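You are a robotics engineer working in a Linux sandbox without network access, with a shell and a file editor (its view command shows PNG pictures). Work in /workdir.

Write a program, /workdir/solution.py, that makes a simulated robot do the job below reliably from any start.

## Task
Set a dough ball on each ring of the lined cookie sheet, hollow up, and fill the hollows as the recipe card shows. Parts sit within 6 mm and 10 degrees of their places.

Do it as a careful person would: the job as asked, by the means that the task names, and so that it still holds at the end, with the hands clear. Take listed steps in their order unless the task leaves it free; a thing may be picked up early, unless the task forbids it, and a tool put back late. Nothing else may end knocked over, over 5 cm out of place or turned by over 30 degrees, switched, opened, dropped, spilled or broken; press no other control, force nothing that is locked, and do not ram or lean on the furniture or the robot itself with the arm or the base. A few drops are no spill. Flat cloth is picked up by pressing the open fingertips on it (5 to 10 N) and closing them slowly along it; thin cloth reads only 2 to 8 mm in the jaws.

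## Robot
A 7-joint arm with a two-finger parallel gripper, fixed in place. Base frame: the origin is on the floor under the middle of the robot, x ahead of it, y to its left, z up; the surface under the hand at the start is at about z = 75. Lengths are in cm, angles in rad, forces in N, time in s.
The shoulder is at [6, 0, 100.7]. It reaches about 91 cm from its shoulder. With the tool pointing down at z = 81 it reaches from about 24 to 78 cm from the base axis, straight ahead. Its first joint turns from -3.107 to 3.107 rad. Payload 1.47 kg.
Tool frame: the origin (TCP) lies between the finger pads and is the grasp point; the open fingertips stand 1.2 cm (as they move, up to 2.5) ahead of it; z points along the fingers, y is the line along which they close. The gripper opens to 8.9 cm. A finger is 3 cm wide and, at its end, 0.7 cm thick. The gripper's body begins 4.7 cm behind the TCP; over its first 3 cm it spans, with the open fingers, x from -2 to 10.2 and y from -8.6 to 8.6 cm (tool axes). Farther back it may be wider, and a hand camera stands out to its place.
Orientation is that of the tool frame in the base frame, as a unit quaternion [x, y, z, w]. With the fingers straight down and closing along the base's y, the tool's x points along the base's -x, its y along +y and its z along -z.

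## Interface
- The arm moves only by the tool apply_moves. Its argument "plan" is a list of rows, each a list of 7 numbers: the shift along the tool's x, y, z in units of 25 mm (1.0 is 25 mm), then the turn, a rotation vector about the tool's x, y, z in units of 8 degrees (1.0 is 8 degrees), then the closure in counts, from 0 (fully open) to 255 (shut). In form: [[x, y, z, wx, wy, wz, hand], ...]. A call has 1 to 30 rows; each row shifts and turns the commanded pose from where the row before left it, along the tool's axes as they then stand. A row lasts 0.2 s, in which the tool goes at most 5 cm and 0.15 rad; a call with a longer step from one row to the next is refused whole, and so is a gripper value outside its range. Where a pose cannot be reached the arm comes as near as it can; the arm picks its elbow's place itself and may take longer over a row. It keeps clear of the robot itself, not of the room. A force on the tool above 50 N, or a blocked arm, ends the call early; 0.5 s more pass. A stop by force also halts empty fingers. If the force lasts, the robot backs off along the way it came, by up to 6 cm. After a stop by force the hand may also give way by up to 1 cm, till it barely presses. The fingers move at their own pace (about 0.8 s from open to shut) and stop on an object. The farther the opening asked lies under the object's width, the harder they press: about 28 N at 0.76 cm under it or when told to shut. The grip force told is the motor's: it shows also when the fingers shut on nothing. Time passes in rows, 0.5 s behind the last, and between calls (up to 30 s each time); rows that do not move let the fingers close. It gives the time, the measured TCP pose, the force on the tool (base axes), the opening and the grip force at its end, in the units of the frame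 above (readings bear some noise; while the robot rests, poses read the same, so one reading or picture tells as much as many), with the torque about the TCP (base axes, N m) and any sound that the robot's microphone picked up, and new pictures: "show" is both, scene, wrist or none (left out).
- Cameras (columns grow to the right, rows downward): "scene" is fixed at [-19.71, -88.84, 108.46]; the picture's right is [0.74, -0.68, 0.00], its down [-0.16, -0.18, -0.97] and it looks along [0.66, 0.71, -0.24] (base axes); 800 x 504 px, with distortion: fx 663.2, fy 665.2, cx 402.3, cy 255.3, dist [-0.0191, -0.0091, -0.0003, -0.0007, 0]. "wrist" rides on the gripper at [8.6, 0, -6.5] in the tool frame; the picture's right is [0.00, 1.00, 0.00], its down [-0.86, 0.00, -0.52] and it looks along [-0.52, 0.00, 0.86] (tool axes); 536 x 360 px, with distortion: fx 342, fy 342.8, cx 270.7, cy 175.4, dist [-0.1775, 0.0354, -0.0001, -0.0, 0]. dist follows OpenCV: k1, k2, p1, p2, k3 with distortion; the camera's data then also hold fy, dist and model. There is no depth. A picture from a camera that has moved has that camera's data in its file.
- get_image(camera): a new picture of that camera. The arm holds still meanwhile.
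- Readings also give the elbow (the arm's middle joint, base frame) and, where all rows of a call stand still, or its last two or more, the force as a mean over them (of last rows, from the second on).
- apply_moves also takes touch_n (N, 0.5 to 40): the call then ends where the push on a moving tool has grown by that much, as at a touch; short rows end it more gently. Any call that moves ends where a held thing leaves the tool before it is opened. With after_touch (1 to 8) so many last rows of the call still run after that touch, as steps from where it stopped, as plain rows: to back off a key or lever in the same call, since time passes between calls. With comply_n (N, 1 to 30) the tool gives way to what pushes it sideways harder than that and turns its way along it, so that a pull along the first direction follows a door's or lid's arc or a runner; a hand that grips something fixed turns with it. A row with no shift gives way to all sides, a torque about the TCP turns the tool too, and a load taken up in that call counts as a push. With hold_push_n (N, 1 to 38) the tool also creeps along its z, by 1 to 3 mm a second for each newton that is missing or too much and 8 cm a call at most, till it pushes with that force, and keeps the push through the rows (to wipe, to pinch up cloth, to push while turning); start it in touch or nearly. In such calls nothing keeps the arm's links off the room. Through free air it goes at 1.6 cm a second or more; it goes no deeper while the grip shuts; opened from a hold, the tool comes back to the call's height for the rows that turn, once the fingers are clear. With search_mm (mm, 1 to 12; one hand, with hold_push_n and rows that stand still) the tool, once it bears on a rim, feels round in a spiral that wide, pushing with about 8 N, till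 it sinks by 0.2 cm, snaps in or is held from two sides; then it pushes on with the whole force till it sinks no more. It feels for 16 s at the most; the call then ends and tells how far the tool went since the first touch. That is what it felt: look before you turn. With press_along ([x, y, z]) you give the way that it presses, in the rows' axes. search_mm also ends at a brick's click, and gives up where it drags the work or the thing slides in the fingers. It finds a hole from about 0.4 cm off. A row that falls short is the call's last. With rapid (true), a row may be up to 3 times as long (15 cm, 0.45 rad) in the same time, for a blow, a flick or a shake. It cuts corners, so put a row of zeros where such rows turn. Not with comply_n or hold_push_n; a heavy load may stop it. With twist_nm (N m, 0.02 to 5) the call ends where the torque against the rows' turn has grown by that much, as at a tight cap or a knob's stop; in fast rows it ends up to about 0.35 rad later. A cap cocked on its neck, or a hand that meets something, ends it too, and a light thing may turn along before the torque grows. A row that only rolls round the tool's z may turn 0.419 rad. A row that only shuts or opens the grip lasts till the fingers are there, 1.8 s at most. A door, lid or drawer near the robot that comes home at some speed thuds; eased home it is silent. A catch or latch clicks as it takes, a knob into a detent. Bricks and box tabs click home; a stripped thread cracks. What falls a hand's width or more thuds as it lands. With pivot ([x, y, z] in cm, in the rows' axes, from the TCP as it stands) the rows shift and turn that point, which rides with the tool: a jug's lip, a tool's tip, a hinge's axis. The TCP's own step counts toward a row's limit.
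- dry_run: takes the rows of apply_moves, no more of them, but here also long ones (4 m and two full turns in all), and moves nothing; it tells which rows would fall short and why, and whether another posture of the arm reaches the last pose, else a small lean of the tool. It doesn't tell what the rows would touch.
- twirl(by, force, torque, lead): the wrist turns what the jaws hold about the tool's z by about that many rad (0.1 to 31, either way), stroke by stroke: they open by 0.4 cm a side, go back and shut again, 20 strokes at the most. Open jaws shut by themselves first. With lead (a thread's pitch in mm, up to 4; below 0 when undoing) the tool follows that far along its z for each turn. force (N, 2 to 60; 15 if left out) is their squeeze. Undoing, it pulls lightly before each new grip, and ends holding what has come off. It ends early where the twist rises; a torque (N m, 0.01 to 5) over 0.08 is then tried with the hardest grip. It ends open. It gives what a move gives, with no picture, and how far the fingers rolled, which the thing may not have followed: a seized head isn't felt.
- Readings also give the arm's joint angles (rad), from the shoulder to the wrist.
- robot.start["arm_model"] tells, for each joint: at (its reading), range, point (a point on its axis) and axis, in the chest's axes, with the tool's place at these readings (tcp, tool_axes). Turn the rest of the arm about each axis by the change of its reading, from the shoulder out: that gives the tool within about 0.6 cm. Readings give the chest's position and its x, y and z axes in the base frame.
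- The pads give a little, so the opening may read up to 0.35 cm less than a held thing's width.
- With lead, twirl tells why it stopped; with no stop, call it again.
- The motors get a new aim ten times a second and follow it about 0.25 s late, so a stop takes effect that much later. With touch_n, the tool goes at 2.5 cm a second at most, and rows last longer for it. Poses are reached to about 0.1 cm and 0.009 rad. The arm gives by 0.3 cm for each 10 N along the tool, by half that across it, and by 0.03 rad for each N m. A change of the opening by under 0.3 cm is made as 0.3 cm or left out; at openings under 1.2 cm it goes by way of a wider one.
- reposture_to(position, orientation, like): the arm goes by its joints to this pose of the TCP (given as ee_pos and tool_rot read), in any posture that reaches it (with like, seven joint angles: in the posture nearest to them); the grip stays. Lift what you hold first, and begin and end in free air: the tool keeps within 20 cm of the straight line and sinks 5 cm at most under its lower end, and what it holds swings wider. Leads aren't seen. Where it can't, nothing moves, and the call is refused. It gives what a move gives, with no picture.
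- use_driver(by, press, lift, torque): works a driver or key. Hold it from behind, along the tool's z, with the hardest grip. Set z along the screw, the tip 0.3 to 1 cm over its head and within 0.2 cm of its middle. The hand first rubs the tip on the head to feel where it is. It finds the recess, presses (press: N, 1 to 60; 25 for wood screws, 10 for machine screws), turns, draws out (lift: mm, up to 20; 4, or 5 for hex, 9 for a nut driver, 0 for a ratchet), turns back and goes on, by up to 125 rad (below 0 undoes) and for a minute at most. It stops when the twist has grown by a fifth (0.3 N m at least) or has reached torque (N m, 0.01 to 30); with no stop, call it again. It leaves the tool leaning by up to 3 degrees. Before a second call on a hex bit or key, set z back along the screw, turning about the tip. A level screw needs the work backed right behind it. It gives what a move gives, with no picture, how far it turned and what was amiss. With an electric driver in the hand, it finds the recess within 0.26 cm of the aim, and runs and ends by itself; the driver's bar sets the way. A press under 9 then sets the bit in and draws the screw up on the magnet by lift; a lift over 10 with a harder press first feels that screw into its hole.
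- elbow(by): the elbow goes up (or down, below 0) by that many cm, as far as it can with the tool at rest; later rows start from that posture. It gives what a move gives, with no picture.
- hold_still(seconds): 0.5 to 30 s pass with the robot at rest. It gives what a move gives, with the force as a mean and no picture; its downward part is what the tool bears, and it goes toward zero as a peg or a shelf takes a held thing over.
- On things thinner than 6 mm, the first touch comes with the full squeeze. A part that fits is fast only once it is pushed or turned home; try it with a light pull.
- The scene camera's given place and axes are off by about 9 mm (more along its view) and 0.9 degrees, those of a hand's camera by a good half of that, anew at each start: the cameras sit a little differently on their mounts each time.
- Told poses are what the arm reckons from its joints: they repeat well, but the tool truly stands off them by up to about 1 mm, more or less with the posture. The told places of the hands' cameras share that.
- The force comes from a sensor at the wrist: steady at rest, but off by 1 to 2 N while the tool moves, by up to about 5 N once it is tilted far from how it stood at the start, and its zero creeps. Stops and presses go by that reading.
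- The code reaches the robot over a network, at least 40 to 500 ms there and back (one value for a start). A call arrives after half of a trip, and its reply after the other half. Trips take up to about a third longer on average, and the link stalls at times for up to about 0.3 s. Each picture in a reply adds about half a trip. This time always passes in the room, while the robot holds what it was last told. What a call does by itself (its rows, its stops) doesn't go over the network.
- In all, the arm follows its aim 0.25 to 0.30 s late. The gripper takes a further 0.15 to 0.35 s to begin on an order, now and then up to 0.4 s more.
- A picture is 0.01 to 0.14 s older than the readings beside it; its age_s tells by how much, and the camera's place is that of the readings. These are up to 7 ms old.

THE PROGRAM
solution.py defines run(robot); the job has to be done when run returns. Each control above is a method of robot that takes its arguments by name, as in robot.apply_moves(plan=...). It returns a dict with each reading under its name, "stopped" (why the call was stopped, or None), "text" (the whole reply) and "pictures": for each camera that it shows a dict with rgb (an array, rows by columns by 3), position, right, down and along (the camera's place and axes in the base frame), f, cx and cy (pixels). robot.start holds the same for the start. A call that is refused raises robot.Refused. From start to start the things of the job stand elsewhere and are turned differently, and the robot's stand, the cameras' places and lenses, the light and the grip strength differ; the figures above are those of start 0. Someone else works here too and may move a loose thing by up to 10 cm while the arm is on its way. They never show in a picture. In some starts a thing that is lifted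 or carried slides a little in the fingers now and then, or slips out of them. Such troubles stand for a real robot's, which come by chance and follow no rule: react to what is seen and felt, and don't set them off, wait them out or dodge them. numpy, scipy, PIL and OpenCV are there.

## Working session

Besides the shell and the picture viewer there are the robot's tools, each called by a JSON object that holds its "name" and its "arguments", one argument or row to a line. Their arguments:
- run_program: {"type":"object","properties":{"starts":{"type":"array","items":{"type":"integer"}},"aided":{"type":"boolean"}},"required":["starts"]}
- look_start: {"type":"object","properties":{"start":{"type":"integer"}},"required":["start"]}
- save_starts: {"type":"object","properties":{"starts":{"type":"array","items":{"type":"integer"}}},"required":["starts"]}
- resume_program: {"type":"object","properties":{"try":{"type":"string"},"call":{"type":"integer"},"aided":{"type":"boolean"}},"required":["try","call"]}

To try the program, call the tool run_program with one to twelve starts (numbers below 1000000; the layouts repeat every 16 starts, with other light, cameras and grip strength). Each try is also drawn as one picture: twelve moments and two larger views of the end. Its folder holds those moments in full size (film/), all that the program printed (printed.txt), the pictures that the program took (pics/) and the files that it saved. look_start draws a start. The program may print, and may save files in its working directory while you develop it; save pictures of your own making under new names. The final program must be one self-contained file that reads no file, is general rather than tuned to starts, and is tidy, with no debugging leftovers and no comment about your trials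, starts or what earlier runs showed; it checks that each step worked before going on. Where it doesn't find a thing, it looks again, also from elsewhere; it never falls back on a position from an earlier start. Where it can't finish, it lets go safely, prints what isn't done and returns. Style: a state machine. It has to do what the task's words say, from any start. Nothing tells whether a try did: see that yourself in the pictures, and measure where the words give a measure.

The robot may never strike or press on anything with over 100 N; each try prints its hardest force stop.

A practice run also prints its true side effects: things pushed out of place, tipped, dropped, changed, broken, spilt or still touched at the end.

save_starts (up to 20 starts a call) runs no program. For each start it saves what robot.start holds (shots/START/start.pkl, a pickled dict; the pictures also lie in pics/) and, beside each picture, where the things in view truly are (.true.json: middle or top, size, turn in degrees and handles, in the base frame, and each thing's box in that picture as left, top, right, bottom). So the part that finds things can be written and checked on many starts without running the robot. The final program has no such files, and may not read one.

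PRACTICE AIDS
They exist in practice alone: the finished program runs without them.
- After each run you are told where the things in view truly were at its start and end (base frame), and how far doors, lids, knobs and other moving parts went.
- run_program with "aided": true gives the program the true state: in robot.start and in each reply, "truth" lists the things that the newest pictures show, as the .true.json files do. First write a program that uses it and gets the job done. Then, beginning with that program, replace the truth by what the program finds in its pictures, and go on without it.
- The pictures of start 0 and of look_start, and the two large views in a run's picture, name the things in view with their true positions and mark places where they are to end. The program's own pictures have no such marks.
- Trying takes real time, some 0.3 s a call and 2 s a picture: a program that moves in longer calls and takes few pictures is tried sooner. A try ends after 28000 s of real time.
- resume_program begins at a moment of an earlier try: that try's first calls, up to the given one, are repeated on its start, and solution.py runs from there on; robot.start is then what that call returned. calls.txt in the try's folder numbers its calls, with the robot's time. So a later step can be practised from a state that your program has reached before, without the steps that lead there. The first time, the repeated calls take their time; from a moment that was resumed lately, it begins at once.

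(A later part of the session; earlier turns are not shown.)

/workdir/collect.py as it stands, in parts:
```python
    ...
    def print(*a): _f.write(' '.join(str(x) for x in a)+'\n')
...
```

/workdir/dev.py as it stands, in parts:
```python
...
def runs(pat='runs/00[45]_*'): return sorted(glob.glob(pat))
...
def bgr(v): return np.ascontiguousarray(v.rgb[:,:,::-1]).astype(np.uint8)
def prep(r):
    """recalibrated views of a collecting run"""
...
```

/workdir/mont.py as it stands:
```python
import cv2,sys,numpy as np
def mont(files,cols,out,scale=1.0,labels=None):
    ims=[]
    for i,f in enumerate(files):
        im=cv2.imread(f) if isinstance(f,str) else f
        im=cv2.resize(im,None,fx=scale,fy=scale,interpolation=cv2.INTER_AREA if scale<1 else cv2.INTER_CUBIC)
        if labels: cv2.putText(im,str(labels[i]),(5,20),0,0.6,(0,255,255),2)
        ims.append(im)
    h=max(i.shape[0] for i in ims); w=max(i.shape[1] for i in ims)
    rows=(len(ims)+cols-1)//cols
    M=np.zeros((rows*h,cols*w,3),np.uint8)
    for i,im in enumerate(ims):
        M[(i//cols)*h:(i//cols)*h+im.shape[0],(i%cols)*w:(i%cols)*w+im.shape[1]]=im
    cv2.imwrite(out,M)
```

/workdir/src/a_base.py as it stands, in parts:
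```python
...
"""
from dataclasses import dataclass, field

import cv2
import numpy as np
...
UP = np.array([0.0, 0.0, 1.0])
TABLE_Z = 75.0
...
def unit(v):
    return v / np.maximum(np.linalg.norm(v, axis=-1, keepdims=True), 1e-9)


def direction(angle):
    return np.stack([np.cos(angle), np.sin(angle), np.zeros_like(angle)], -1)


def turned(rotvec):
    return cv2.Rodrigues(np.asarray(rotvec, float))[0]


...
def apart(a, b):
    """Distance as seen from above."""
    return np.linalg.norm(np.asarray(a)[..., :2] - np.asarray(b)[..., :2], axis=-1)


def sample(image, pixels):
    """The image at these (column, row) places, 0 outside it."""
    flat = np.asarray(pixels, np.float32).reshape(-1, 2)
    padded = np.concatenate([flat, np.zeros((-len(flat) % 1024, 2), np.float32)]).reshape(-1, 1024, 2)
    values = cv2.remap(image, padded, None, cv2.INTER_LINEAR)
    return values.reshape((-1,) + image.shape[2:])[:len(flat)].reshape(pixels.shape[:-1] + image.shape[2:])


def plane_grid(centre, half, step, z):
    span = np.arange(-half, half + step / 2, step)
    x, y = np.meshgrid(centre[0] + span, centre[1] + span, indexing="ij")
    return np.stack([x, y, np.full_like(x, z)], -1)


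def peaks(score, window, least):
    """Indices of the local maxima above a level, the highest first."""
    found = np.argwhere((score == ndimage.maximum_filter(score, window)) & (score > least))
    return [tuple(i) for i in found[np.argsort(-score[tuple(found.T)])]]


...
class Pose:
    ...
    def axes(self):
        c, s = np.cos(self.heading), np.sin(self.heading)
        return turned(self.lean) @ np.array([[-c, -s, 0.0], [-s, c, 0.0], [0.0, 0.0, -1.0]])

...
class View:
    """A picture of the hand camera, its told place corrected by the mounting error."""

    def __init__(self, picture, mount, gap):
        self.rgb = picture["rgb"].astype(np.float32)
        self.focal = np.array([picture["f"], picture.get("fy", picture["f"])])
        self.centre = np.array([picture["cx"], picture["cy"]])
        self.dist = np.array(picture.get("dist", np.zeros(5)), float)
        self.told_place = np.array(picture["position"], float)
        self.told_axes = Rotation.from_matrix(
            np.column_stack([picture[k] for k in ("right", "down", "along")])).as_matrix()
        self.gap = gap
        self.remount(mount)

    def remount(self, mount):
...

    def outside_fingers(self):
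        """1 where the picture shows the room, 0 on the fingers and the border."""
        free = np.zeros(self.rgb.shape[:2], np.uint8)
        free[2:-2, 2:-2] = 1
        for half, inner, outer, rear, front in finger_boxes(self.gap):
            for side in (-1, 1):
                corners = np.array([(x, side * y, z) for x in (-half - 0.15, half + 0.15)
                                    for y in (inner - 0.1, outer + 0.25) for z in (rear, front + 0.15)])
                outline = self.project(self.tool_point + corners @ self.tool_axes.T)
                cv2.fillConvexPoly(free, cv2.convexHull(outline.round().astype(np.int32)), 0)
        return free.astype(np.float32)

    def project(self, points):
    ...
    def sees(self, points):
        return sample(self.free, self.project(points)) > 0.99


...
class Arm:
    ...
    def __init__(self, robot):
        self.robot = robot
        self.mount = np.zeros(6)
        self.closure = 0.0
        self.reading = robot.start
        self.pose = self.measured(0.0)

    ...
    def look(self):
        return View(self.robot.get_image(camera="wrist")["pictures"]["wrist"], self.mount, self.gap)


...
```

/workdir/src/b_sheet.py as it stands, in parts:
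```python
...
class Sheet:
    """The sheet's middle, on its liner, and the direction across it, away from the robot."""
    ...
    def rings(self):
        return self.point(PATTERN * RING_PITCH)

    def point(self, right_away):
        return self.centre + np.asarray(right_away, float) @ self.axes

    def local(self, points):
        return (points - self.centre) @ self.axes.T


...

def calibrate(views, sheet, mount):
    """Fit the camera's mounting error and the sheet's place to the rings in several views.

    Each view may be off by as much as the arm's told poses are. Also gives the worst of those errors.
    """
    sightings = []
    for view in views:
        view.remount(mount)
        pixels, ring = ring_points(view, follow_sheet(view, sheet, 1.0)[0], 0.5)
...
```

View /workdir/v/a.png

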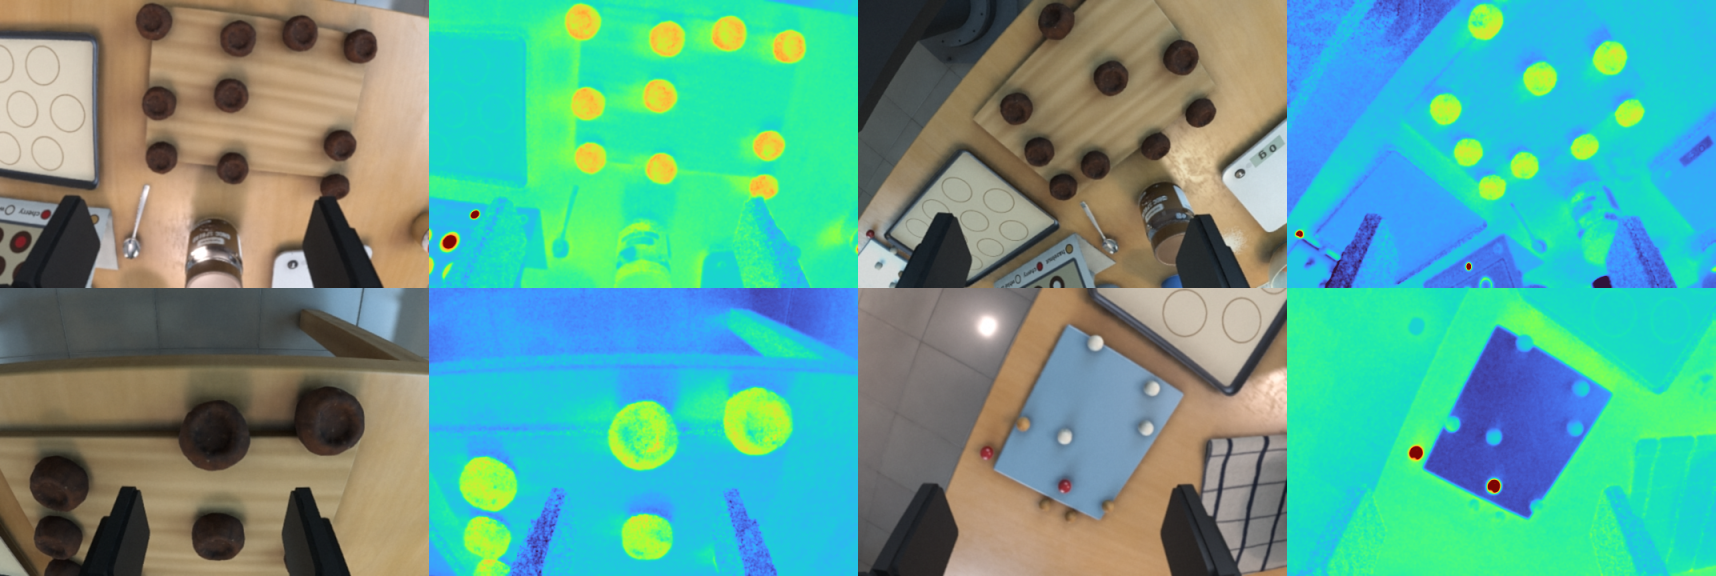

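```bash
cd /workdir; python3 - <<'E'
s=open('src/a_base.py').read()
s=s.replace('''    """A picture of the hand camera, its told place corrected by the mounting error."""

    def __init__(self, picture, mount, gap):
        self.rgb = picture["rgb"].astype(np.float32)
''','''    """A picture of the hand camera, its told place corrected by the mounting error."""

    def __init__(self, picture, mount, gap, liner=(190.0, 190.0, 175.0)):
        self.rgb = picture["rgb"].astype(np.float32)
        self.liner = np.array(liner, np.float32)
''')
s=s.replace('''    def outside_fingers(self):''','''    @cached_property
    def tones(self):
        """Each pixel's lightness, redness and blueness, as logarithms relative to the liner's colour."""
        red, green, blue = np.log(cv2.GaussianBlur(self.rgb, (0, 0), 0.7) / self.liner + 0.01).transpose(2, 0, 1)
        return np.dstack([green, red - green, blue - green])

    def outside_fingers(self):''')
s=s.replace("from dataclasses import dataclass, field\n","from dataclasses import dataclass, field\nfrom functools import cached_property\n")
s=s.replace('''        self.closure = 0.0
''','''        self.liner = (190.0, 190.0, 175.0)
        self.closure = 0.0
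''')
s=s.replace('''        return View(self.robot.get_image(camera="wrist")["pictures"]["wrist"], self.mount, self.gap)''','''        picture = self.robot.get_image(camera="wrist")["pictures"]["wrist"]
        return View(picture, self.mount, self.gap, self.liner)''')
open('src/a_base.py','w').write(s)
s=open('src/b_sheet.py').read()
s=s.replace('''def calibrate(''','''def liner_colour(views, sheet):
    spots = (sheet.rings[:, None] + direction(np.arange(6.0))).reshape(-1, 3)
    return np.median(np.concatenate([sample(v.rgb, v.project(spots[v.sees(spots)])) for v in views]), 0)


def calibrate(''')
open('src/b_sheet.py','w').write(s)
s=open('dev.py').read()
s=s.replace("    T={}\n","    lin=liner_colour(V['cal'][:2],Sheet(c,f))\n    for vs in V.values():\n        for v in vs: v.liner=lin.astype(np.float32)\n    T={}\n")
open('dev.py','w').write(s)
E
cat > src/c_things.py <<'E'

# ---------------------------------------------------------------- dough balls and fillings

@dataclass(frozen=True)
class Kind:
    """A rounded barrel and its colour: the middle and the spread of lightness, redness and blueness."""
    name: str
    radius: float
    half_height: float
    squareness: float
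    tone: tuple
    spread: tuple

    def likeness(self, tones):
        return np.exp(-0.5 * np.sum(((tones - np.float32(self.tone)) / np.float32(self.spread)) ** 4, -1))

    def size_ratio(self, offsets, axis):
        """Under 1 for points inside the body, 1 on its skin."""
        along = offsets @ axis
        across = np.sqrt(np.maximum(np.sum(offsets ** 2, -1) - along ** 2, 0))
        power = self.squareness
        return ((across / self.radius) ** power + np.abs(along / self.half_height) ** power) ** (1 / power)


DOUGH = Kind("dough ball", 2.1, 1.2, 3.0, (-1.9, 0.31, 0.0), (0.95, 0.2, 0.2))
HAZELNUT = Kind("hazelnut", 0.8, 0.8, 2.0, (-0.6, 0.19, -0.31), (0.75, 0.17, 0.19))
CHERRY = Kind("cherry", 0.86, 0.86, 2.0, (-1.5, 1.05, 0.22), (1.0, 0.42, 0.3))
WHITE_DROP = Kind("white drop", 0.87, 0.87, 2.0, (-0.15, -0.05, 0.06), (0.75, 0.13, 0.16))
FILLINGS = (HAZELNUT, CHERRY, WHITE_DROP)


@dataclass(eq=False)
class Thing:
    kind: Kind
    centre: np.ndarray
    axis: np.ndarray = field(default_factory=UP.copy)
    fit: float = 0.0
    views: list = field(default_factory=list)

    @property
    def tilt(self):
        return np.arccos(min(1.0, abs(self.axis[2])))

    @property
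    def depth(self):
        """How far it reaches below, and above, its centre."""
        dual = self.kind.squareness / (self.kind.squareness - 1)
        return np.linalg.norm([self.kind.radius * np.sin(self.tilt), self.kind.half_height * np.cos(self.tilt)], dual)


def grazing(kind, offsets, rays, axis):
    """The least size ratio along rays that pass the centre at these offsets."""
    steps = np.linspace(-1, 1, 17)[:, None] * (kind.radius - kind.half_height) * 1.6
    return kind.size_ratio(offsets[:, None] + steps * rays[:, None], axis).min(1)


def across_sight(view, centre, count):
    """The line of sight to a point and unit spokes square to it."""
    sight = unit(centre - view.place)
    first = unit(np.cross(view.axes[:, 1], sight))
    angles = np.linspace(0, 2 * np.pi, count, endpoint=False)[:, None]
    return sight, np.cos(angles) * first + np.sin(angles) * np.cross(sight, first)


def outline(view, thing, reach):
    """Rays through the thing's edge, sought within reach of the expected one, and how many were in view."""
    kind = thing.kind
    sight, spokes = across_sight(view, thing.centre, 40)
    pixel = np.linalg.norm(thing.centre - view.place) / view.focal[0]
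    expected = kind.half_height / grazing(kind, spokes * kind.half_height, np.tile(sight, (40, 1)), thing.axis)
    count = int(np.ceil(2 * reach / pixel)) + 5
    shifts = np.arange(-count, count + 1) * pixel / 2
    pixels = view.project(thing.centre + spokes[:, None] * (expected[:, None] + shifts)[..., None])
    tones, colours = sample(view.tones, pixels), sample(view.rgb / view.liner, pixels)
    slope = np.linalg.norm(ndimage.gaussian_filter1d(colours, 1.6, axis=1, order=1), axis=-1)
    like = kind.likeness(tones)
    inside, outside = like[:, :-10], like[:, 10:]
    change = np.clip(inside - outside, 0, 1) + (0.02 if kind is DOUGH else 0.15)
    score = slope[:, 5:-5] * change * np.exp(-0.5 * (shifts[5:-5] / reach) ** 2)
    rows = np.arange(len(spokes))
    best = score.argmax(1) + 5
    nearby = best[:, None] + np.arange(-3, 4)
    weight = np.maximum(slope[rows[:, None], nearby] - 0.5 * slope[rows, best][:, None], 0) + 1e-9
    edge = np.sum(pixels[rows[:, None], nearby] * weight[..., None], 1) / weight.sum(1)[:, None]
    shown = sample(view.free, pixels[:, count - 4:count + 5]).min(1) > 0.99
    good = shown & (sample(view.free, edge) > 0.99) & (slope[rows, best] > 0.004)
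    if kind is DOUGH:
        good &= change[rows, best - 5] > 0.2
    return (view.rays(edge[good]) if good.any() else np.zeros((0, 3))), int(shown.sum())


def fitted(thing, views, spread=(3.0, 3.0, 1.0), tilt_spread=0.0, reaches=(0.45, 0.25, 0.15)):
    """The thing moved to where its outline fits these views; fit is the share of the outline that agrees.

    spread (by coordinate) and tilt_spread tell how far its place and axis may be off.
    """
    kind, start, x = thing.kind, thing, np.zeros(5)
    noise = 0.07 if kind is DOUGH else 0.05
    first = unit(np.cross(start.axis, (0.6, 0.8, 0.01)))
    swings = np.array([first, np.cross(start.axis, first)])

    def posed(x):
        return start.centre + x[:3] * spread, turned(tilt_spread * x[3:] @ swings) @ start.axis

    for reach in reaches:
        edges = [outline(view, thing, reach * kind.radius) for view in views]
        rays = np.concatenate([found for found, _ in edges])
        if len(rays) < 12:
            return Thing(kind, start.centre, start.axis, 0.0, views)
        origins = np.concatenate([np.tile(view.place, (len(found), 1)) for view, (found, _) in zip(views, edges)])

        def misses(x):
            centre, axis = posed(x)
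            offsets = origins - centre
            offsets -= rays * np.sum(offsets * rays, 1)[:, None]
            return np.linalg.norm(offsets, axis=1) * (1 - 1 / grazing(kind, offsets, rays, axis))

        def errors(x):
            scaled = misses(x) / noise
            return np.r_[np.sign(scaled) * np.sqrt(np.log1p(scaled ** 2)) * 0.7, x]

        x = least_squares(errors, x, diff_step=None, x_scale=1.0, max_nfev=25).x
        agree = np.sum(np.abs(misses(x)) < 2.2 * noise) / max(sum(shown for _, shown in edges), 20)
        thing = Thing(kind, *posed(x), agree, views)
    return thing


def body_tones(view, centre, radius):
    """The tones that a view shows within this radius of a point."""
    spokes = across_sight(view, centre, 12)[1]
    points = centre + np.concatenate([spokes * radius * part for part in (0.35, 0.7, 1.0)])
    return sample(view.tones, view.project(points[view.sees(points)])) if view.sees(points).any() else np.zeros((0, 3))


def showing(views, centre, radius):
    """The views in which most of such a body is to be seen."""
    return [v for v in views if v.sees(centre) and v.sees(centre + radius * across_sight(v, centre, 12)[1]).mean() > 0.6]


def distinct(things, least):
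    kept = []
    for thing in sorted(things, key=lambda t: -t.fit):
        if all(np.linalg.norm(thing.centre - other.centre) > least for other in kept):
            kept.append(thing)
    return kept


def find_dough(views, centre, half):
    """The dough balls in a square of the table."""
    grid = plane_grid(centre, half, 0.25, TABLE_Z + 2.0)
    disc = (np.hypot(*np.mgrid[-6:7, -6:7]) <= 6).astype(np.float32)
    total, weight = np.zeros(grid.shape[:2]), np.zeros(grid.shape[:2])
    for view in views:
        pixels = view.project(grid)
        free = sample(view.free, pixels)
        total += cv2.filter2D(sample(DOUGH.likeness(view.tones), pixels) * free, -1, disc / disc.sum())
        weight += cv2.filter2D(free, -1, disc / disc.sum())
    score = ndimage.gaussian_filter(total / np.maximum(weight, 0.7), 1.5)
    balls = []
    for index in peaks(score, 11, 0.4)[:24]:
        seen = showing(views, grid[index], DOUGH.radius)
        if seen:
            ball = fitted(Thing(DOUGH, grid[index]), seen, tilt_spread=0.5)
            if ball.fit > 0.55 and TABLE_Z + 0.7 < ball.centre[2] < TABLE_Z + 5.0:
                balls.append(ball)
    return distinct(balls, 2.3)


def roundness(view, points):
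    """How well the picture's edges run round a filling's outline at each of these points, up to 1."""
    smooth = cv2.GaussianBlur(view.tones, (0, 0), 0.8) * np.float32([1.0, 2.0, 2.0])
    gx, gy = (cv2.Sobel(smooth, -1, *d, scale=1 / 8) for d in ((1, 0), (0, 1)))
    cosine, sine, power = np.sum(gx * gx - gy * gy, 2), np.sum(2 * gx * gy, 2), np.sum(gx * gx + gy * gy, 2)
    gain = view.free / (power + 0.012 ** 2 + 2 * np.median(power))
    pixels = view.project(points)
    free = sample(view.free, pixels) > 0.99
    radius = np.linalg.norm(view.project(points + 0.83 * unit(np.cross(points - view.place, view.axes[:, 1]))) - pixels, axis=-1)
    level = np.round(np.log(np.clip(radius, 5, 40)) / 0.1)
    score = np.zeros(points.shape[:-1])
    for step in np.unique(level[free]):
        size = np.exp(0.1 * step)
        half = int(size * 1.3 + 2)
        y, x = np.mgrid[-half:half + 1, -half:half + 1]
        ring = np.exp(-((np.hypot(x, y) - size) / (0.6 + 0.08 * size)) ** 2)
        ring, twice = ring / ring.sum(), 2 * np.arctan2(y, x)
        match = cv2.filter2D(cosine * gain, -1, ring * np.cos(twice)) + cv2.filter2D(sine * gain, -1, ring * np.sin(twice))
        here = free & (level == step)
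        score[here] = sample(match, pixels[here])
    return score, free


def filling_kind(views, centre):
    """The filling whose colour these views show at a point, and how much of that colour they show."""
    tones = np.concatenate([body_tones(view, centre, 0.5) for view in views])
    shares = [kind.likeness(tones).mean() if len(tones) else 0.0 for kind in FILLINGS]
    return FILLINGS[int(np.argmax(shares))], max(shares)


def find_fillings(views, centre, half, heights=(0.8, 1.2, 1.6), spread=0.4):
    """The fillings in a square of the table, their centres at about these heights over it."""
    grid = np.stack([plane_grid(centre, half, 0.15, TABLE_Z + height) for height in heights])
    scores, frees = zip(*(roundness(view, grid) for view in views))
    score = np.sum(scores, 0) / np.maximum(np.sum(frees, 0), min(len(views), 1.5))
    found = []
    for index in peaks(score, (2 * len(heights), 9, 9), 0.2)[:30]:
        seen = showing(views, grid[index], 0.85)
        kind, share = filling_kind(seen, grid[index]) if seen else (None, 0.0)
        if share > 0.3:
            thing = fitted(Thing(kind, grid[index]), seen, (1.0, 1.0, spread), reaches=(0.35, 0.25))
            thing.round = score[index]
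            thing.share = share
            if thing.fit > 0.45:
                found.append(thing)
    return distinct(found, 1.2)

E
cat > t.py <<'E'
exec(open('dev.py').read())
E=[]
for r in runs():
    sheet,V,T=prep(r); t0=time.time()
    B=find_dough(V['dough'],sheet.point((-33,-2)),24); t1=time.time()
    F=find_fillings(V['fill'],sheet.point((31,-2)),22); t2=time.time()
    print(r[-7:],len(B),len(F),round(t1-t0,1),round(t2-t1,1),'fit',np.round(sorted(b.fit for b in B),2)[:3])
    o=[]
    for b in B:
        t=min(T,key=lambda t:apart(t['centre'],b.centre)); e=b.centre-t['centre']
        if apart(t['centre'],b.centre)<1: E.append(np.r_[e,np.degrees(b.tilt),t['tilt']]); o.append(f"{np.degrees(b.tilt):.0f}/{t['tilt']}")
        else: o.append(f'?{sheet.local(b.centre).round(1)}')
    print('    ',' '.join(o))
    print('    ',' '.join(f"{f.kind.name[0]}:{f.round:.2f}/{f.fit:.2f}/{f.share:.1f}/{f.centre[2]-75:.1f}" for f in sorted(F,key=lambda f:-f.round)))
    print('    ',[(min(np.linalg.norm(f.centre-t['centre']) for f in F)).round(2).item() for t in T if t['size'][0]<2])
E=np.array(E); print(E.mean(0),E.std(0),np.abs(E).max(0))
E
python3 t.py
```

```text
_start0 10 25 0.8 1.9 fit [0.94 0.95 0.97]
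     12/0 14/0 10/0 14/0 15/0 3/0 16/0 10/0 18/27 9/19
     h:0.95/1.00/0.9/1.4 w:0.94/0.99/1.0/1.3 c:0.91/0.86/0.9/1.5 h:0.91/1.00/1.0/1.3 c:0.90/0.91/0.9/1.4 w:0.88/0.87/1.0/0.6 w:0.86/0.89/1.0/1.5 w:0.85/0.99/1.0/1.3 h:0.66/0.93/1.0/1.4 h:0.49/0.68/0.9/0.7 w:0.47/0.53/1.0/1.2 w:0.36/0.69/0.9/0.7 w:0.35/0.49/0.9/0.3 w:0.34/0.53/1.0/0.7 w:0.34/0.47/1.0/1.3 w:0.31/0.61/1.0/0.8 w:0.30/0.47/1.0/1.0 w:0.30/0.53/1.0/1.8 w:0.30/0.56/0.9/0.9 h:0.29/0.64/1.0/0.3 w:0.28/0.54/1.0/1.6 h:0.28/0.53/0.9/1.7 h:0.27/0.57/0.8/2.0 w:0.27/0.49/1.0/1.0 h:0.27/0.47/0.8/0.7
     [0.23, 0.16, 0.14, 0.31, 0.18]
_start8 10 21 0.9 2.1 fit [0.93 0.94 0.96]
     20/0 11/0 13/0 15/0 23/32 18/26 8/0 4/13 7/19 11/27
     c:0.94/0.87/0.9/1.6 w:0.92/0.91/1.0/1.4 w:0.88/0.93/1.0/0.7 c:0.87/0.89/0.9/0.8 w:0.76/0.92/1.0/1.0 w:0.72/0.79/1.0/1.5 h:0.71/0.91/1.0/1.5 h:0.66/0.95/1.0/1.4 h:0.63/0.77/1.0/0.9 h:0.59/0.61/1.0/0.8 w:0.46/0.46/1.0/1.0 w:0.40/0.49/1.0/0.8 w:0.37/0.54/1.0/0.9 w:0.30/0.54/1.0/0.3 w:0.29/0.65/1.0/1.1 w:0.28/0.53/0.5/1.7 h:0.28/0.46/1.0/1.0 h:0.27/0.66/0.3/1.0 w:0.27/0.50/1.0/1.5 w:0.26/0.50/1.0/0.8 w:0.23/0.60/1.0/0.9
     [0.19, 0.16, 0.24, 0.15, 0.21, 0.12]
start18 10 21 1.0 2.1 fit [0.92 0.93 0.94]
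     15/0 9/0 4/0 8/0 11/0 6/0 9/20 8/0 26/36 11/19
     h:0.95/1.00/1.0/1.5 w:0.93/0.98/1.0/1.4 w:0.92/0.86/1.0/1.6 w:0.89/0.88/1.0/1.5 c:0.86/0.91/0.9/0.7 h:0.85/1.00/1.0/1.5 c:0.84/0.78/0.9/0.4 w:0.78/0.79/1.0/0.8 h:0.62/0.76/1.0/0.7 h:0.60/0.89/1.0/0.8 w:0.40/0.50/1.0/1.6 w:0.35/0.72/0.9/1.0 w:0.32/0.46/0.9/0.7 w:0.31/0.57/1.0/0.8 w:0.31/0.62/1.0/1.1 w:0.27/0.54/1.0/0.8 w:0.26/0.54/0.5/2.1 h:0.24/0.64/0.4/0.6 w:0.23/0.57/1.0/0.8 h:0.23/0.67/1.0/0.7 w:0.23/0.53/0.6/1.3
     [0.21, 0.12, 0.22, 0.12, 0.19]
start19 10 22 0.8 1.8 fit [0.94 0.94 0.95]
     20/32 13/0 11/0 3/0 15/0 12/0 9/0 5/16 12/0 12/27
     h:0.96/1.00/1.0/1.4 w:0.92/0.89/1.0/1.4 w:0.91/0.95/1.0/1.3 c:0.88/0.91/0.9/0.7 c:0.87/0.88/0.9/1.5 w:0.85/0.89/1.0/0.7 w:0.70/0.89/1.0/0.7 h:0.61/0.86/1.0/0.7 h:0.50/0.86/1.0/0.6 h:0.47/0.84/1.0/0.1 w:0.38/0.47/1.0/1.0 w:0.37/0.50/1.0/1.1 w:0.36/0.59/1.0/0.4 w:0.30/0.59/1.0/1.1 w:0.30/0.55/1.0/0.7 w:0.28/0.53/0.9/0.7 w:0.28/0.57/0.5/2.1 w:0.27/0.57/1.0/0.7 w:0.24/0.68/1.0/0.7 h:0.24/0.64/0.3/0.8 h:0.24/0.54/0.9/0.8 h:0.23/0.62/1.0/0.4
     [0.15, 0.17, 0.28, 0.27, 0.09]
start20 10 21 0.9 1.9 fit [0.92 0.95 0.95]
     14/0 16/0 10/0 8/0 13/0 16/24 8/0 10/21 30/39 11/21
     h:0.95/1.00/1.0/1.4 h:0.95/1.00/1.0/1.5 w:0.94/0.88/1.0/1.5 w:0.93/0.92/1.0/1.5 c:0.92/0.92/0.9/0.9 c:0.91/0.89/0.9/0.8 w:0.86/0.78/1.0/0.7 w:0.77/0.84/1.0/0.9 h:0.68/0.96/1.0/1.5 h:0.54/0.70/1.0/0.6 w:0.49/0.54/1.0/1.0 w:0.44/0.46/1.0/1.2 w:0.43/0.51/1.0/0.5 w:0.40/0.46/1.0/1.2 w:0.35/0.60/1.0/0.9 w:0.34/0.54/1.0/1.7 w:0.32/0.57/1.0/1.2 w:0.27/0.50/1.0/1.9 h:0.27/0.72/0.3/0.7 w:0.25/0.62/1.0/0.8 h:0.25/0.49/1.0/0.8
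     [0.18, 0.14, 0.21, 0.08, 0.15]
start21 10 21 0.8 1.8 fit [0.98 0.99 0.99]
     15/0 7/0 11/0 11/0 17/0 8/0 23/0 21/0 14/26 11/0
     c:0.93/0.88/0.9/1.6 w:0.93/0.90/1.0/1.5 w:0.92/0.97/1.0/1.5 w:0.87/0.81/1.0/0.9 c:0.87/0.88/0.9/0.9 h:0.85/1.00/0.9/1.5 w:0.84/0.96/1.0/0.9 h:0.81/0.91/1.0/1.5 h:0.65/0.88/1.0/1.5 h:0.49/0.65/1.0/0.9 w:0.40/0.53/1.0/1.7 w:0.35/0.47/1.0/1.4 w:0.35/0.59/1.0/1.2 w:0.34/0.53/1.0/1.7 w:0.30/0.55/1.0/1.6 h:0.28/0.49/1.0/0.9 w:0.27/0.59/1.0/0.4 w:0.27/0.54/0.9/0.1 w:0.27/0.59/0.6/2.2 h:0.26/0.52/1.0/1.0 w:0.23/0.50/0.4/1.6
     [0.19, 0.06, 0.1, 0.16, 0.08]
start22 10 24 0.8 1.8 fit [0.94 0.95 0.97]
     15/0 8/0 11/0 8/0 14/0 16/0 7/0 14/0 24/31 20/0
     h:0.96/1.00/1.0/1.4 h:0.95/1.00/1.0/1.4 c:0.93/0.91/0.9/1.6 w:0.91/0.89/1.0/1.5 w:0.91/0.93/1.0/0.8 c:0.89/0.88/0.9/0.7 w:0.88/0.97/1.0/0.6 w:0.83/0.93/1.0/0.8 h:0.81/1.00/1.0/1.4 h:0.49/0.77/1.0/0.6 w:0.49/0.46/1.0/0.9 w:0.38/0.47/1.0/1.0 w:0.37/0.65/1.0/0.5 w:0.36/0.47/1.0/0.8 w:0.33/0.64/1.0/0.4 w:0.33/0.50/1.0/1.7 w:0.32/0.57/1.0/1.1 h:0.30/0.49/0.5/0.8 w:0.29/0.68/1.0/0.9 w:0.28/0.60/1.0/0.7 w:0.27/0.56/1.0/0.8 h:0.27/0.54/1.0/0.8 w:0.26/0.56/1.0/1.5 w:0.26/0.58/1.0/1.0
     [0.17, 0.18, 0.11, 0.07, 0.14]
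start23 10 21 0.8 1.6 fit [0.96 0.98 0.98]
     19/0 12/0 12/0 9/0 18/0 7/0 16/0 8/0 8/0 19/26
     h:0.96/1.00/1.0/1.4 h:0.96/1.00/1.0/1.4 w:0.92/0.98/1.0/1.3 w:0.90/0.89/1.0/1.3 w:0.86/0.97/1.0/1.4 c:0.86/0.99/0.9/0.8 c:0.85/0.87/0.9/0.7 h:0.74/0.97/1.0/1.4 h:0.58/0.86/1.0/0.4 w:0.46/0.54/1.0/1.2 w:0.43/0.93/1.0/1.5 w:0.36/0.62/0.9/0.5 w:0.36/0.47/1.0/1.8 w:0.34/0.61/1.0/0.7 w:0.32/0.51/1.0/1.3 w:0.30/0.54/1.0/0.9 w:0.30/0.55/1.0/1.6 w:0.30/0.56/0.8/0.7 w:0.27/0.51/0.4/0.8 w:0.26/0.53/0.6/0.6 w:0.23/0.46/1.0/0.7
     [0.17, 0.17, 0.82, 0.27, 0.39, 0.13]
start25 10 19 0.8 1.7 fit [0.94 0.96 0.97]
     13/0 23/0 14/0 11/0 5/0 15/26 15/0 16/27 11/21 30/42
     h:0.94/1.00/1.0/1.5 w:0.94/0.99/1.0/1.4 w:0.93/1.00/1.0/0.8 w:0.92/0.91/1.0/1.5 c:0.91/0.89/0.9/0.8 c:0.91/0.87/0.9/1.4 w:0.77/0.84/1.0/0.8 h:0.61/0.98/1.0/1.5 h:0.52/0.72/1.0/0.7 w:0.46/0.52/1.0/1.5 h:0.46/0.73/1.0/0.7 w:0.43/0.55/1.0/1.7 w:0.36/0.64/1.0/0.2 w:0.33/0.50/1.0/1.4 w:0.32/0.69/1.0/0.6 w:0.32/0.58/1.0/1.1 w:0.30/0.62/1.0/1.0 w:0.29/0.56/1.0/1.2 w:0.26/0.50/1.0/1.8
     [0.11, 0.09, 0.09, 0.1, 0.21]
start26 10 16 0.8 1.9 fit [0.91 0.92 0.93]
     10/0 3/0 21/27 6/0 16/0 16/0 15/0 27/0 12/0 11/0
     w:0.91/0.82/1.0/1.5 c:0.88/0.73/0.9/1.4 w:0.86/0.67/1.0/1.5 w:0.85/0.62/1.0/1.3 c:0.85/0.77/0.9/0.6 w:0.78/0.81/1.0/1.5 h:0.67/0.84/1.0/1.4 h:0.61/0.77/1.0/1.0 h:0.57/0.69/1.0/0.4 h:0.56/0.67/1.0/1.2 w:0.40/0.51/1.0/0.6 w:0.28/0.46/1.0/1.2 h:0.25/0.53/1.0/0.5 w:0.25/0.49/1.0/0.3 h:0.23/0.54/0.9/1.2 w:0.23/0.60/0.6/2.1
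     [0.23, 0.24, 0.14, 0.15, 0.6, 0.2]
start28 10 24 0.8 1.8 fit [0.96 0.96 0.96]
     17/0 13/0 20/0 10/0 20/0 13/0 24/34 13/0 22/30 4/0
     h:0.94/1.00/1.0/1.5 c:0.92/0.90/0.9/1.6 w:0.91/0.96/1.0/1.4 c:0.90/0.88/0.9/0.7 w:0.89/0.84/1.0/1.6 w:0.88/0.97/1.0/1.5 w:0.84/0.91/1.0/0.7 h:0.64/0.94/1.0/1.5 h:0.60/0.97/1.0/1.4 h:0.50/0.81/1.0/0.8 w:0.34/0.68/1.0/1.5 w:0.34/0.62/1.0/0.3 w:0.33/0.55/1.0/1.2 h:0.29/0.71/0.4/0.8 w:0.29/0.50/1.0/0.6 w:0.27/0.69/1.0/1.9 h:0.26/0.61/1.0/1.5 w:0.26/0.49/0.6/2.2 h:0.26/0.56/1.0/0.7 h:0.26/0.78/0.9/1.0 h:0.25/0.46/1.0/0.9 h:0.24/0.57/0.8/1.1 h:0.23/0.47/1.0/0.9 h:0.23/0.51/1.0/1.0
     [0.13, 0.17, 0.15, 0.13, 0.14]
start29 10 23 0.8 1.8 fit [0.94 0.95 0.97]
     23/0 19/0 14/0 15/0 10/0 14/0 15/0 7/0 17/30 10/20
     h:0.95/1.00/1.0/1.5 h:0.95/1.00/1.0/1.4 c:0.91/0.88/0.9/0.8 w:0.89/0.91/1.0/0.6 w:0.88/0.95/1.0/0.9 w:0.87/0.81/1.0/0.8 c:0.79/0.88/0.9/1.5 w:0.79/0.88/1.0/1.0 h:0.58/0.89/1.0/0.8 h:0.47/0.78/1.0/0.8 w:0.46/0.58/1.0/0.8 w:0.33/0.66/1.0/0.6 w:0.32/0.66/1.0/0.2 w:0.30/0.67/1.0/1.2 w:0.26/0.57/1.0/2.0 h:0.25/0.54/1.0/0.8 w:0.25/0.60/0.4/2.1 w:0.25/0.50/0.6/1.9 w:0.24/0.57/0.4/0.7 w:0.24/0.49/1.0/0.8 h:0.24/0.53/1.0/0.7 h:0.21/0.53/0.9/1.0 w:0.21/0.59/0.5/1.2
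     [0.34, 0.17, 0.17, 0.14, 0.24]
[ 0.013 -0.013 -0.009 13.331  6.317] [ 0.089  0.108  0.162  5.603 11.66 ] [ 0.421  0.436  0.726 30.304 42.   ]
```

```bash
cd /workdir; cat > t.py <<'E'
exec(open('dev.py').read())
O=[];Rr=[];ID=[]
ims=[]
for r in runs():
    sheet,V,T=prep(r)
    for t in T:
        if 'dough' in t['name'] and t['tilt']==0:
            for k,v in enumerate(showing(V['dough']+V['ball'],np.array(t['centre']),2.1)):
                th=Thing(DOUGH,np.array(t['centre'])); rays,n=outline(v,th,.5)
                o=v.place-th.centre; O.append(o-rays*(rays@o)[:,None]); Rr.append(rays); ID.append(np.full(len(rays),np.linalg.norm(o)))
                if np.linalg.norm(o)<22 and len(ims)<12 and np.random.rand()<.5:
                    im=cv2.resize(bgr(v),None,fx=3,fy=3,interpolation=cv2.INTER_CUBIC); im=(255*(im/255)**.7).astype(np.uint8)
                    for p in v.project(v.place+rays*10): cv2.circle(im,tuple(((p+.5)*3-.5).round().astype(int)),2,(0,255,0),-1)
                    ims.append(cv2.getRectSubPix(im,(340,340),tuple(v.project(th.centre)*3)))
O=np.concatenate(O);Rr=np.concatenate(Rr);ID=np.concatenate(ID); print(len(O))
def miss(x,O,Rr):
    R,H,p,tap,dz=x
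    P=O[:,None]+np.linspace(-2,2,41)[:,None]*Rr[:,None]; h=P[...,2]-dz; rho=np.hypot(P[...,0],P[...,1])
    g=(((rho+tap*h)/R).clip(0)**p+np.abs(h/H)**p)**(1/p); g=g.min(1)
    return np.linalg.norm(O,axis=1)*(1-1/g)
for sel,name in ((ID<22,'near'),(ID>22,'far')):
  for fix in (0,1):
    f=least_squares(lambda x:np.r_[miss(x,O[sel],Rr[sel]),fix*1e3*x[3]],[2.1,1.2,3,0,0],loss='cauchy',f_scale=.1); print(name,f.x,np.median(np.abs(f.fun)))
mont(ims,6,'v/a.png',.9)
E
python3 t.py
```

```text
11591
near [ 2.15   1.63   2.471  0.037 -0.065] 0.04041867545529919
near [ 2.153  1.675  2.394  0.    -0.118] 0.04092319698741802
far [2.144 1.513 2.598 0.094 0.007] 0.048908891354934196
far [ 2.156  1.626  2.374  0.    -0.131] 0.04953217898672861/workdir/t.py:19: RuntimeWarning: divide by zero encountered in power
  g=(((rho+tap*h)/R).clip(0)**p+np.abs(h/H)**p)**(1/p); g=g.min(1)
/workdir/t.py:20: RuntimeWarning: divide by zero encountered in divide
  return np.linalg.norm(O,axis=1)*(1-1/g)
```

View /workdir/v/a.png

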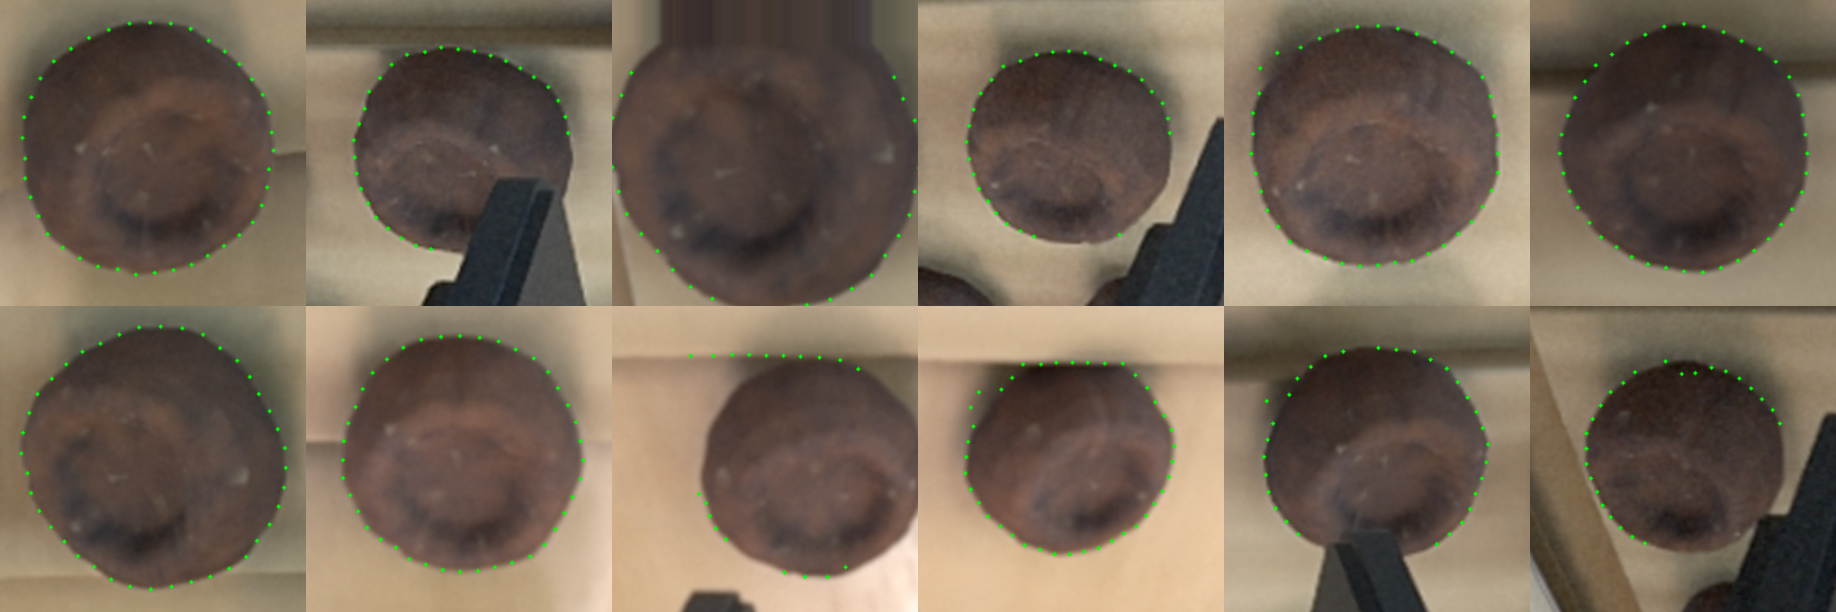

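```bash
cd /workdir; python3 - <<'E'
s=open('src/c_things.py').read()
a=s.index('@dataclass(frozen=True)'); b=s.index('def across_sight')
s=s[:a]+'''@dataclass(frozen=True)
class Kind:
    """A spheroid with its poles cut flat, and its colour: lightness, redness and blueness with their spreads."""
    name: str
    radius: float
    pole: float
    half_height: float
    tone: tuple
    spread: tuple

    def likeness(self, tones):
        squares = ((tones - np.float32(self.tone)) / np.float32(self.spread)) ** 2
        return np.exp(-0.5 * np.sum(squares * squares, -1))

    def size_ratio(self, offsets, axis):
        """Under 1 for points inside the body, 1 on its skin."""
        along = (offsets @ axis) ** 2
        across = np.sum(offsets ** 2, -1) - along
        return np.sqrt(np.maximum(across / self.radius ** 2 + along / self.pole ** 2, along / self.half_height ** 2))


DOUGH = Kind("dough ball", 2.15, 1.9, 1.2, (-1.9, 0.31, 0.0), (0.95, 0.2, 0.2))
HAZELNUT = Kind("hazelnut", 0.8, 0.8, 0.8, (-0.6, 0.19, -0.31), (0.75, 0.17, 0.19))
CHERRY = Kind("cherry", 0.86, 0.86, 0.86, (-1.5, 1.05, 0.22), (1.0, 0.42, 0.3))
WHITE_DROP = Kind("white drop", 0.87, 0.87, 0.87, (-0.15, -0.05, 0.06), (0.75, 0.13, 0.16))
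FILLINGS = (HAZELNUT, CHERRY, WHITE_DROP)


@dataclass(eq=False)
class Thing:
    kind: Kind
    centre: np.ndarray
    axis: np.ndarray = field(default_factory=UP.copy)
    fit: float = 0.0
    views: list = field(default_factory=list)

    @property
    def tilt(self):
        return np.arccos(min(1.0, abs(self.axis[2])))


def grazing(kind, offsets, rays, axis):
    """The least size ratio along rays that pass the centre at these offsets."""
    steps = np.linspace(-1, 1, 41 if kind is DOUGH else 1)[:, None] * (kind.radius - kind.half_height) * 1.3
    return kind.size_ratio(offsets[:, None] + steps * rays[:, None], axis).min(1)


'''+s[b:]
s=s.replace("expected = kind.half_height / grazing(kind, spokes * kind.half_height, np.tile(sight, (40, 1)), thing.axis)","expected = kind.pole / grazing(kind, spokes * kind.pole, np.tile(sight, (40, 1)), thing.axis)")
s=s.replace("least_squares(errors, x, diff_step=None, x_scale=1.0, max_nfev=25)","least_squares(errors, x, max_nfev=25)")
open('src/c_things.py','w').write(s)
s=open('t.py').read()
a=s.index('def miss')
s=s[:a]+'''
def miss(x,O,Rr):
    R,H,C,tap,dz=x
    P=O[:,None]+np.linspace(-2,2,81)[:,None]*Rr[:,None]; h=P[...,2]; rho=np.hypot(P[...,0],P[...,1])
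    g=np.maximum(np.hypot(rho/R,(h-dz)/H),np.abs(h)/C); g=g.min(1)
    return np.linalg.norm(O,axis=1)*(1-1/g)
for sel,name in ((ID<22,'near'),(ID>22,'far')):
  for fix in (0,1):
    f=least_squares(lambda x:np.r_[miss(x,O[sel],Rr[sel]),1e3*x[3],fix*1e3*(x[2]-1.2),fix*1e3*x[4]],[2.1,1.9,1.2,0,0],loss='cauchy',f_scale=.1); print(name,f.x,np.median(np.abs(f.fun)))
'''
open('t.py','w').write(s)
E
python3 t.py
cat > t2.py <<'E'
exec(open('dev.py').read())
E=[]
for r in runs():
    sheet,V,T=prep(r); t0=time.time()
    B=find_dough(V['dough'],sheet.point((-33,-2)),24); t1=time.time()
    o=[]
    for b in B:
        t=min(T,key=lambda t:apart(t['centre'],b.centre)); e=b.centre-t['centre']
        if apart(t['centre'],b.centre)<1:
            E.append(np.r_[e,np.degrees(b.tilt),t['tilt']]); o.append(f"{np.degrees(b.tilt):.0f}/{t['tilt']}"+(f"({np.degrees(np.arctan2(*(sheet.axes@b.axis)[::-1])):.0f},{e[2]:.1f})" if t['tilt'] else ''))
        else: o.append(f'?{sheet.local(b.centre).round(1)}')
    print(r[-3:],len(B),min(b.fit for b in B).round(2),' '.join(o))
E=np.array(E); print(E.mean(0),E.std(0),np.abs(E).max(0))
E
python3 t2.py
```

```text
11571
near [ 2.169  1.972  1.082  0.    -0.136] 0.04112783170503301
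near [ 2.187  1.78   1.2    0.    -0.   ] 0.05728941630413592
far [ 2.163  2.01   1.021  0.    -0.153] 0.0485062912177379
far [ 2.167  1.938  1.2    0.    -0.145] 0.04961357721506091
rt0 10 0.96 11/0 6/0 10/0 8/0 3/0 6/0 10/0 11/0 30/27(102,-0.2) 12/19(-97,-0.1)
rt8 10 0.93 13/0 13/0 7/0 11/0 9/0 35/32(180,-0.1) 29/26(91,-0.1) 20/27(-86,-0.1) 5/13(178,-0.1) 18/19(88,-0.1)
t18 10 0.92 11/0 13/0 13/0 6/0 10/0 6/0 17/0 40/36(91,-0.1) 14/20(-103,-0.2) 22/19(-179,0.3)
t19 10 0.92 14/0 13/0 12/0 12/0 7/0 7/0 34/32(178,-0.2) 12/0 21/27(-90,-0.2) 15/16(156,0.2)
t20 10 0.92 13/0 11/0 10/0 9/0 9/0 13/0 28/24(-174,0.1) 23/21(93,-0.1) 41/39(-88,0.0) 20/21(-76,0.1)
t21 10 0.99 5/0 1/0 6/0 11/0 8/0 8/0 5/0 10/0 8/0 26/26(-92,0.1)
t22 10 0.95 11/0 14/0 12/0 9/0 3/0 9/0 12/0 8/0 12/0 35/31(-93,0.2)
t23 10 0.96 11/0 8/0 11/0 15/0 11/0 10/0 14/0 8/0 14/0 30/26(95,-0.1)
t25 10 0.96 13/0 11/0 12/0 4/0 7/0 9/0 29/26(92,-0.1) 31/27(95,-0.0) 46/42(-88,0.1) 14/21(-80,0.0)
t26 10 0.96 11/0 9/0 8/0 14/0 10/0 33/27(86,0.2) 13/0 15/0 9/0 8/0
t28 10 0.97 12/0 13/0 13/0 6/0 1/0 10/0 8/0 11/0 38/34(91,0.0) 30/30(-100,0.0)
t29 10 0.94 14/0 10/0 9/0 14/0 10/0 12/0 13/0 10/0 26/30(-87,-0.1) 12/20(-118,-0.3)
[ 0.023 -0.008 -0.117 13.933  6.317] [ 0.065  0.078  0.111  8.815 11.66 ] [ 0.224  0.243  0.338 45.581 42.   ]
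```

```bash
cd /workdir; python3 - <<'E'
s=open('src/c_things.py').read()
s=s.replace('''    """A spheroid with its poles cut flat, and its colour: lightness, redness and blueness with their spreads."""''','''    """A spheroid, cut flat at half_height and widest a little under its middle (belly), and its colour.

    The colour is lightness, redness and blueness, each with its spread.
    """''')
s=s.replace('''    spread: tuple

''','''    spread: tuple
    belly: float = 0.0

''')
s=s.replace('''        along = (offsets @ axis) ** 2
        across = np.sum(offsets ** 2, -1) - along
        return np.sqrt(np.maximum(across / self.radius ** 2 + along / self.pole ** 2, along / self.half_height ** 2))
''','''        along = offsets @ axis
        across = np.sum(offsets ** 2, -1) - along ** 2
        return np.sqrt(np.maximum(across / self.radius ** 2 + ((along + self.belly) / self.pole) ** 2,
                                  (along / self.half_height) ** 2))
''')
s=s.replace('Kind("dough ball", 2.15, 1.9, 1.2, (-1.9, 0.31, 0.0), (0.95, 0.2, 0.2))','Kind("dough ball", 2.165, 1.94, 1.2, (-1.9, 0.31, 0.0), (0.95, 0.2, 0.2), belly=0.145)')
open('src/c_things.py','w').write(s)
E
python3 t2.py | tail -3
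cat > t.py <<'E'
exec(open('dev.py').read())
ims=[];lab=[]
for r in runs()[::2]:
    sheet,V,T=prep(r)
    F=sorted(find_fillings(V['fill'],sheet.point((31,-2)),22),key=lambda f:-f.round)
    for f in F[8:14]:
        row=[]
        for v in V['fill']:
            c=cv2.getRectSubPix(bgr(v),(64,64),tuple(v.project(f.centre))) if v in f.views else np.zeros((64,64,3),np.uint8)
            row.append(c)
        ims.append(np.vstack([np.hstack(row[:2]),np.hstack(row[2:])])); lab.append(f'{f.kind.name[0]} {f.round:.2f} {f.fit:.2f}')
mont(ims,6,'v/a.png',1.7,lab)
E
python3 t.py
```

```text
t28 10 0.98 10/0 9/0 13/0 13/0 4/0 3/0 6/0 7/0 38/34(91,-0.0) 33/30(-93,0.1)
t29 10 0.94 9/0 6/0 4/0 10/0 9/0 10/0 8/0 7/0 33/30(-88,0.0) 18/20(-106,-0.2)
[ 0.025  0.003 -0.033 12.631  6.317] [ 0.058  0.068  0.087 10.433 11.66 ] [ 0.191  0.191  0.231 46.887 42.   ]
```

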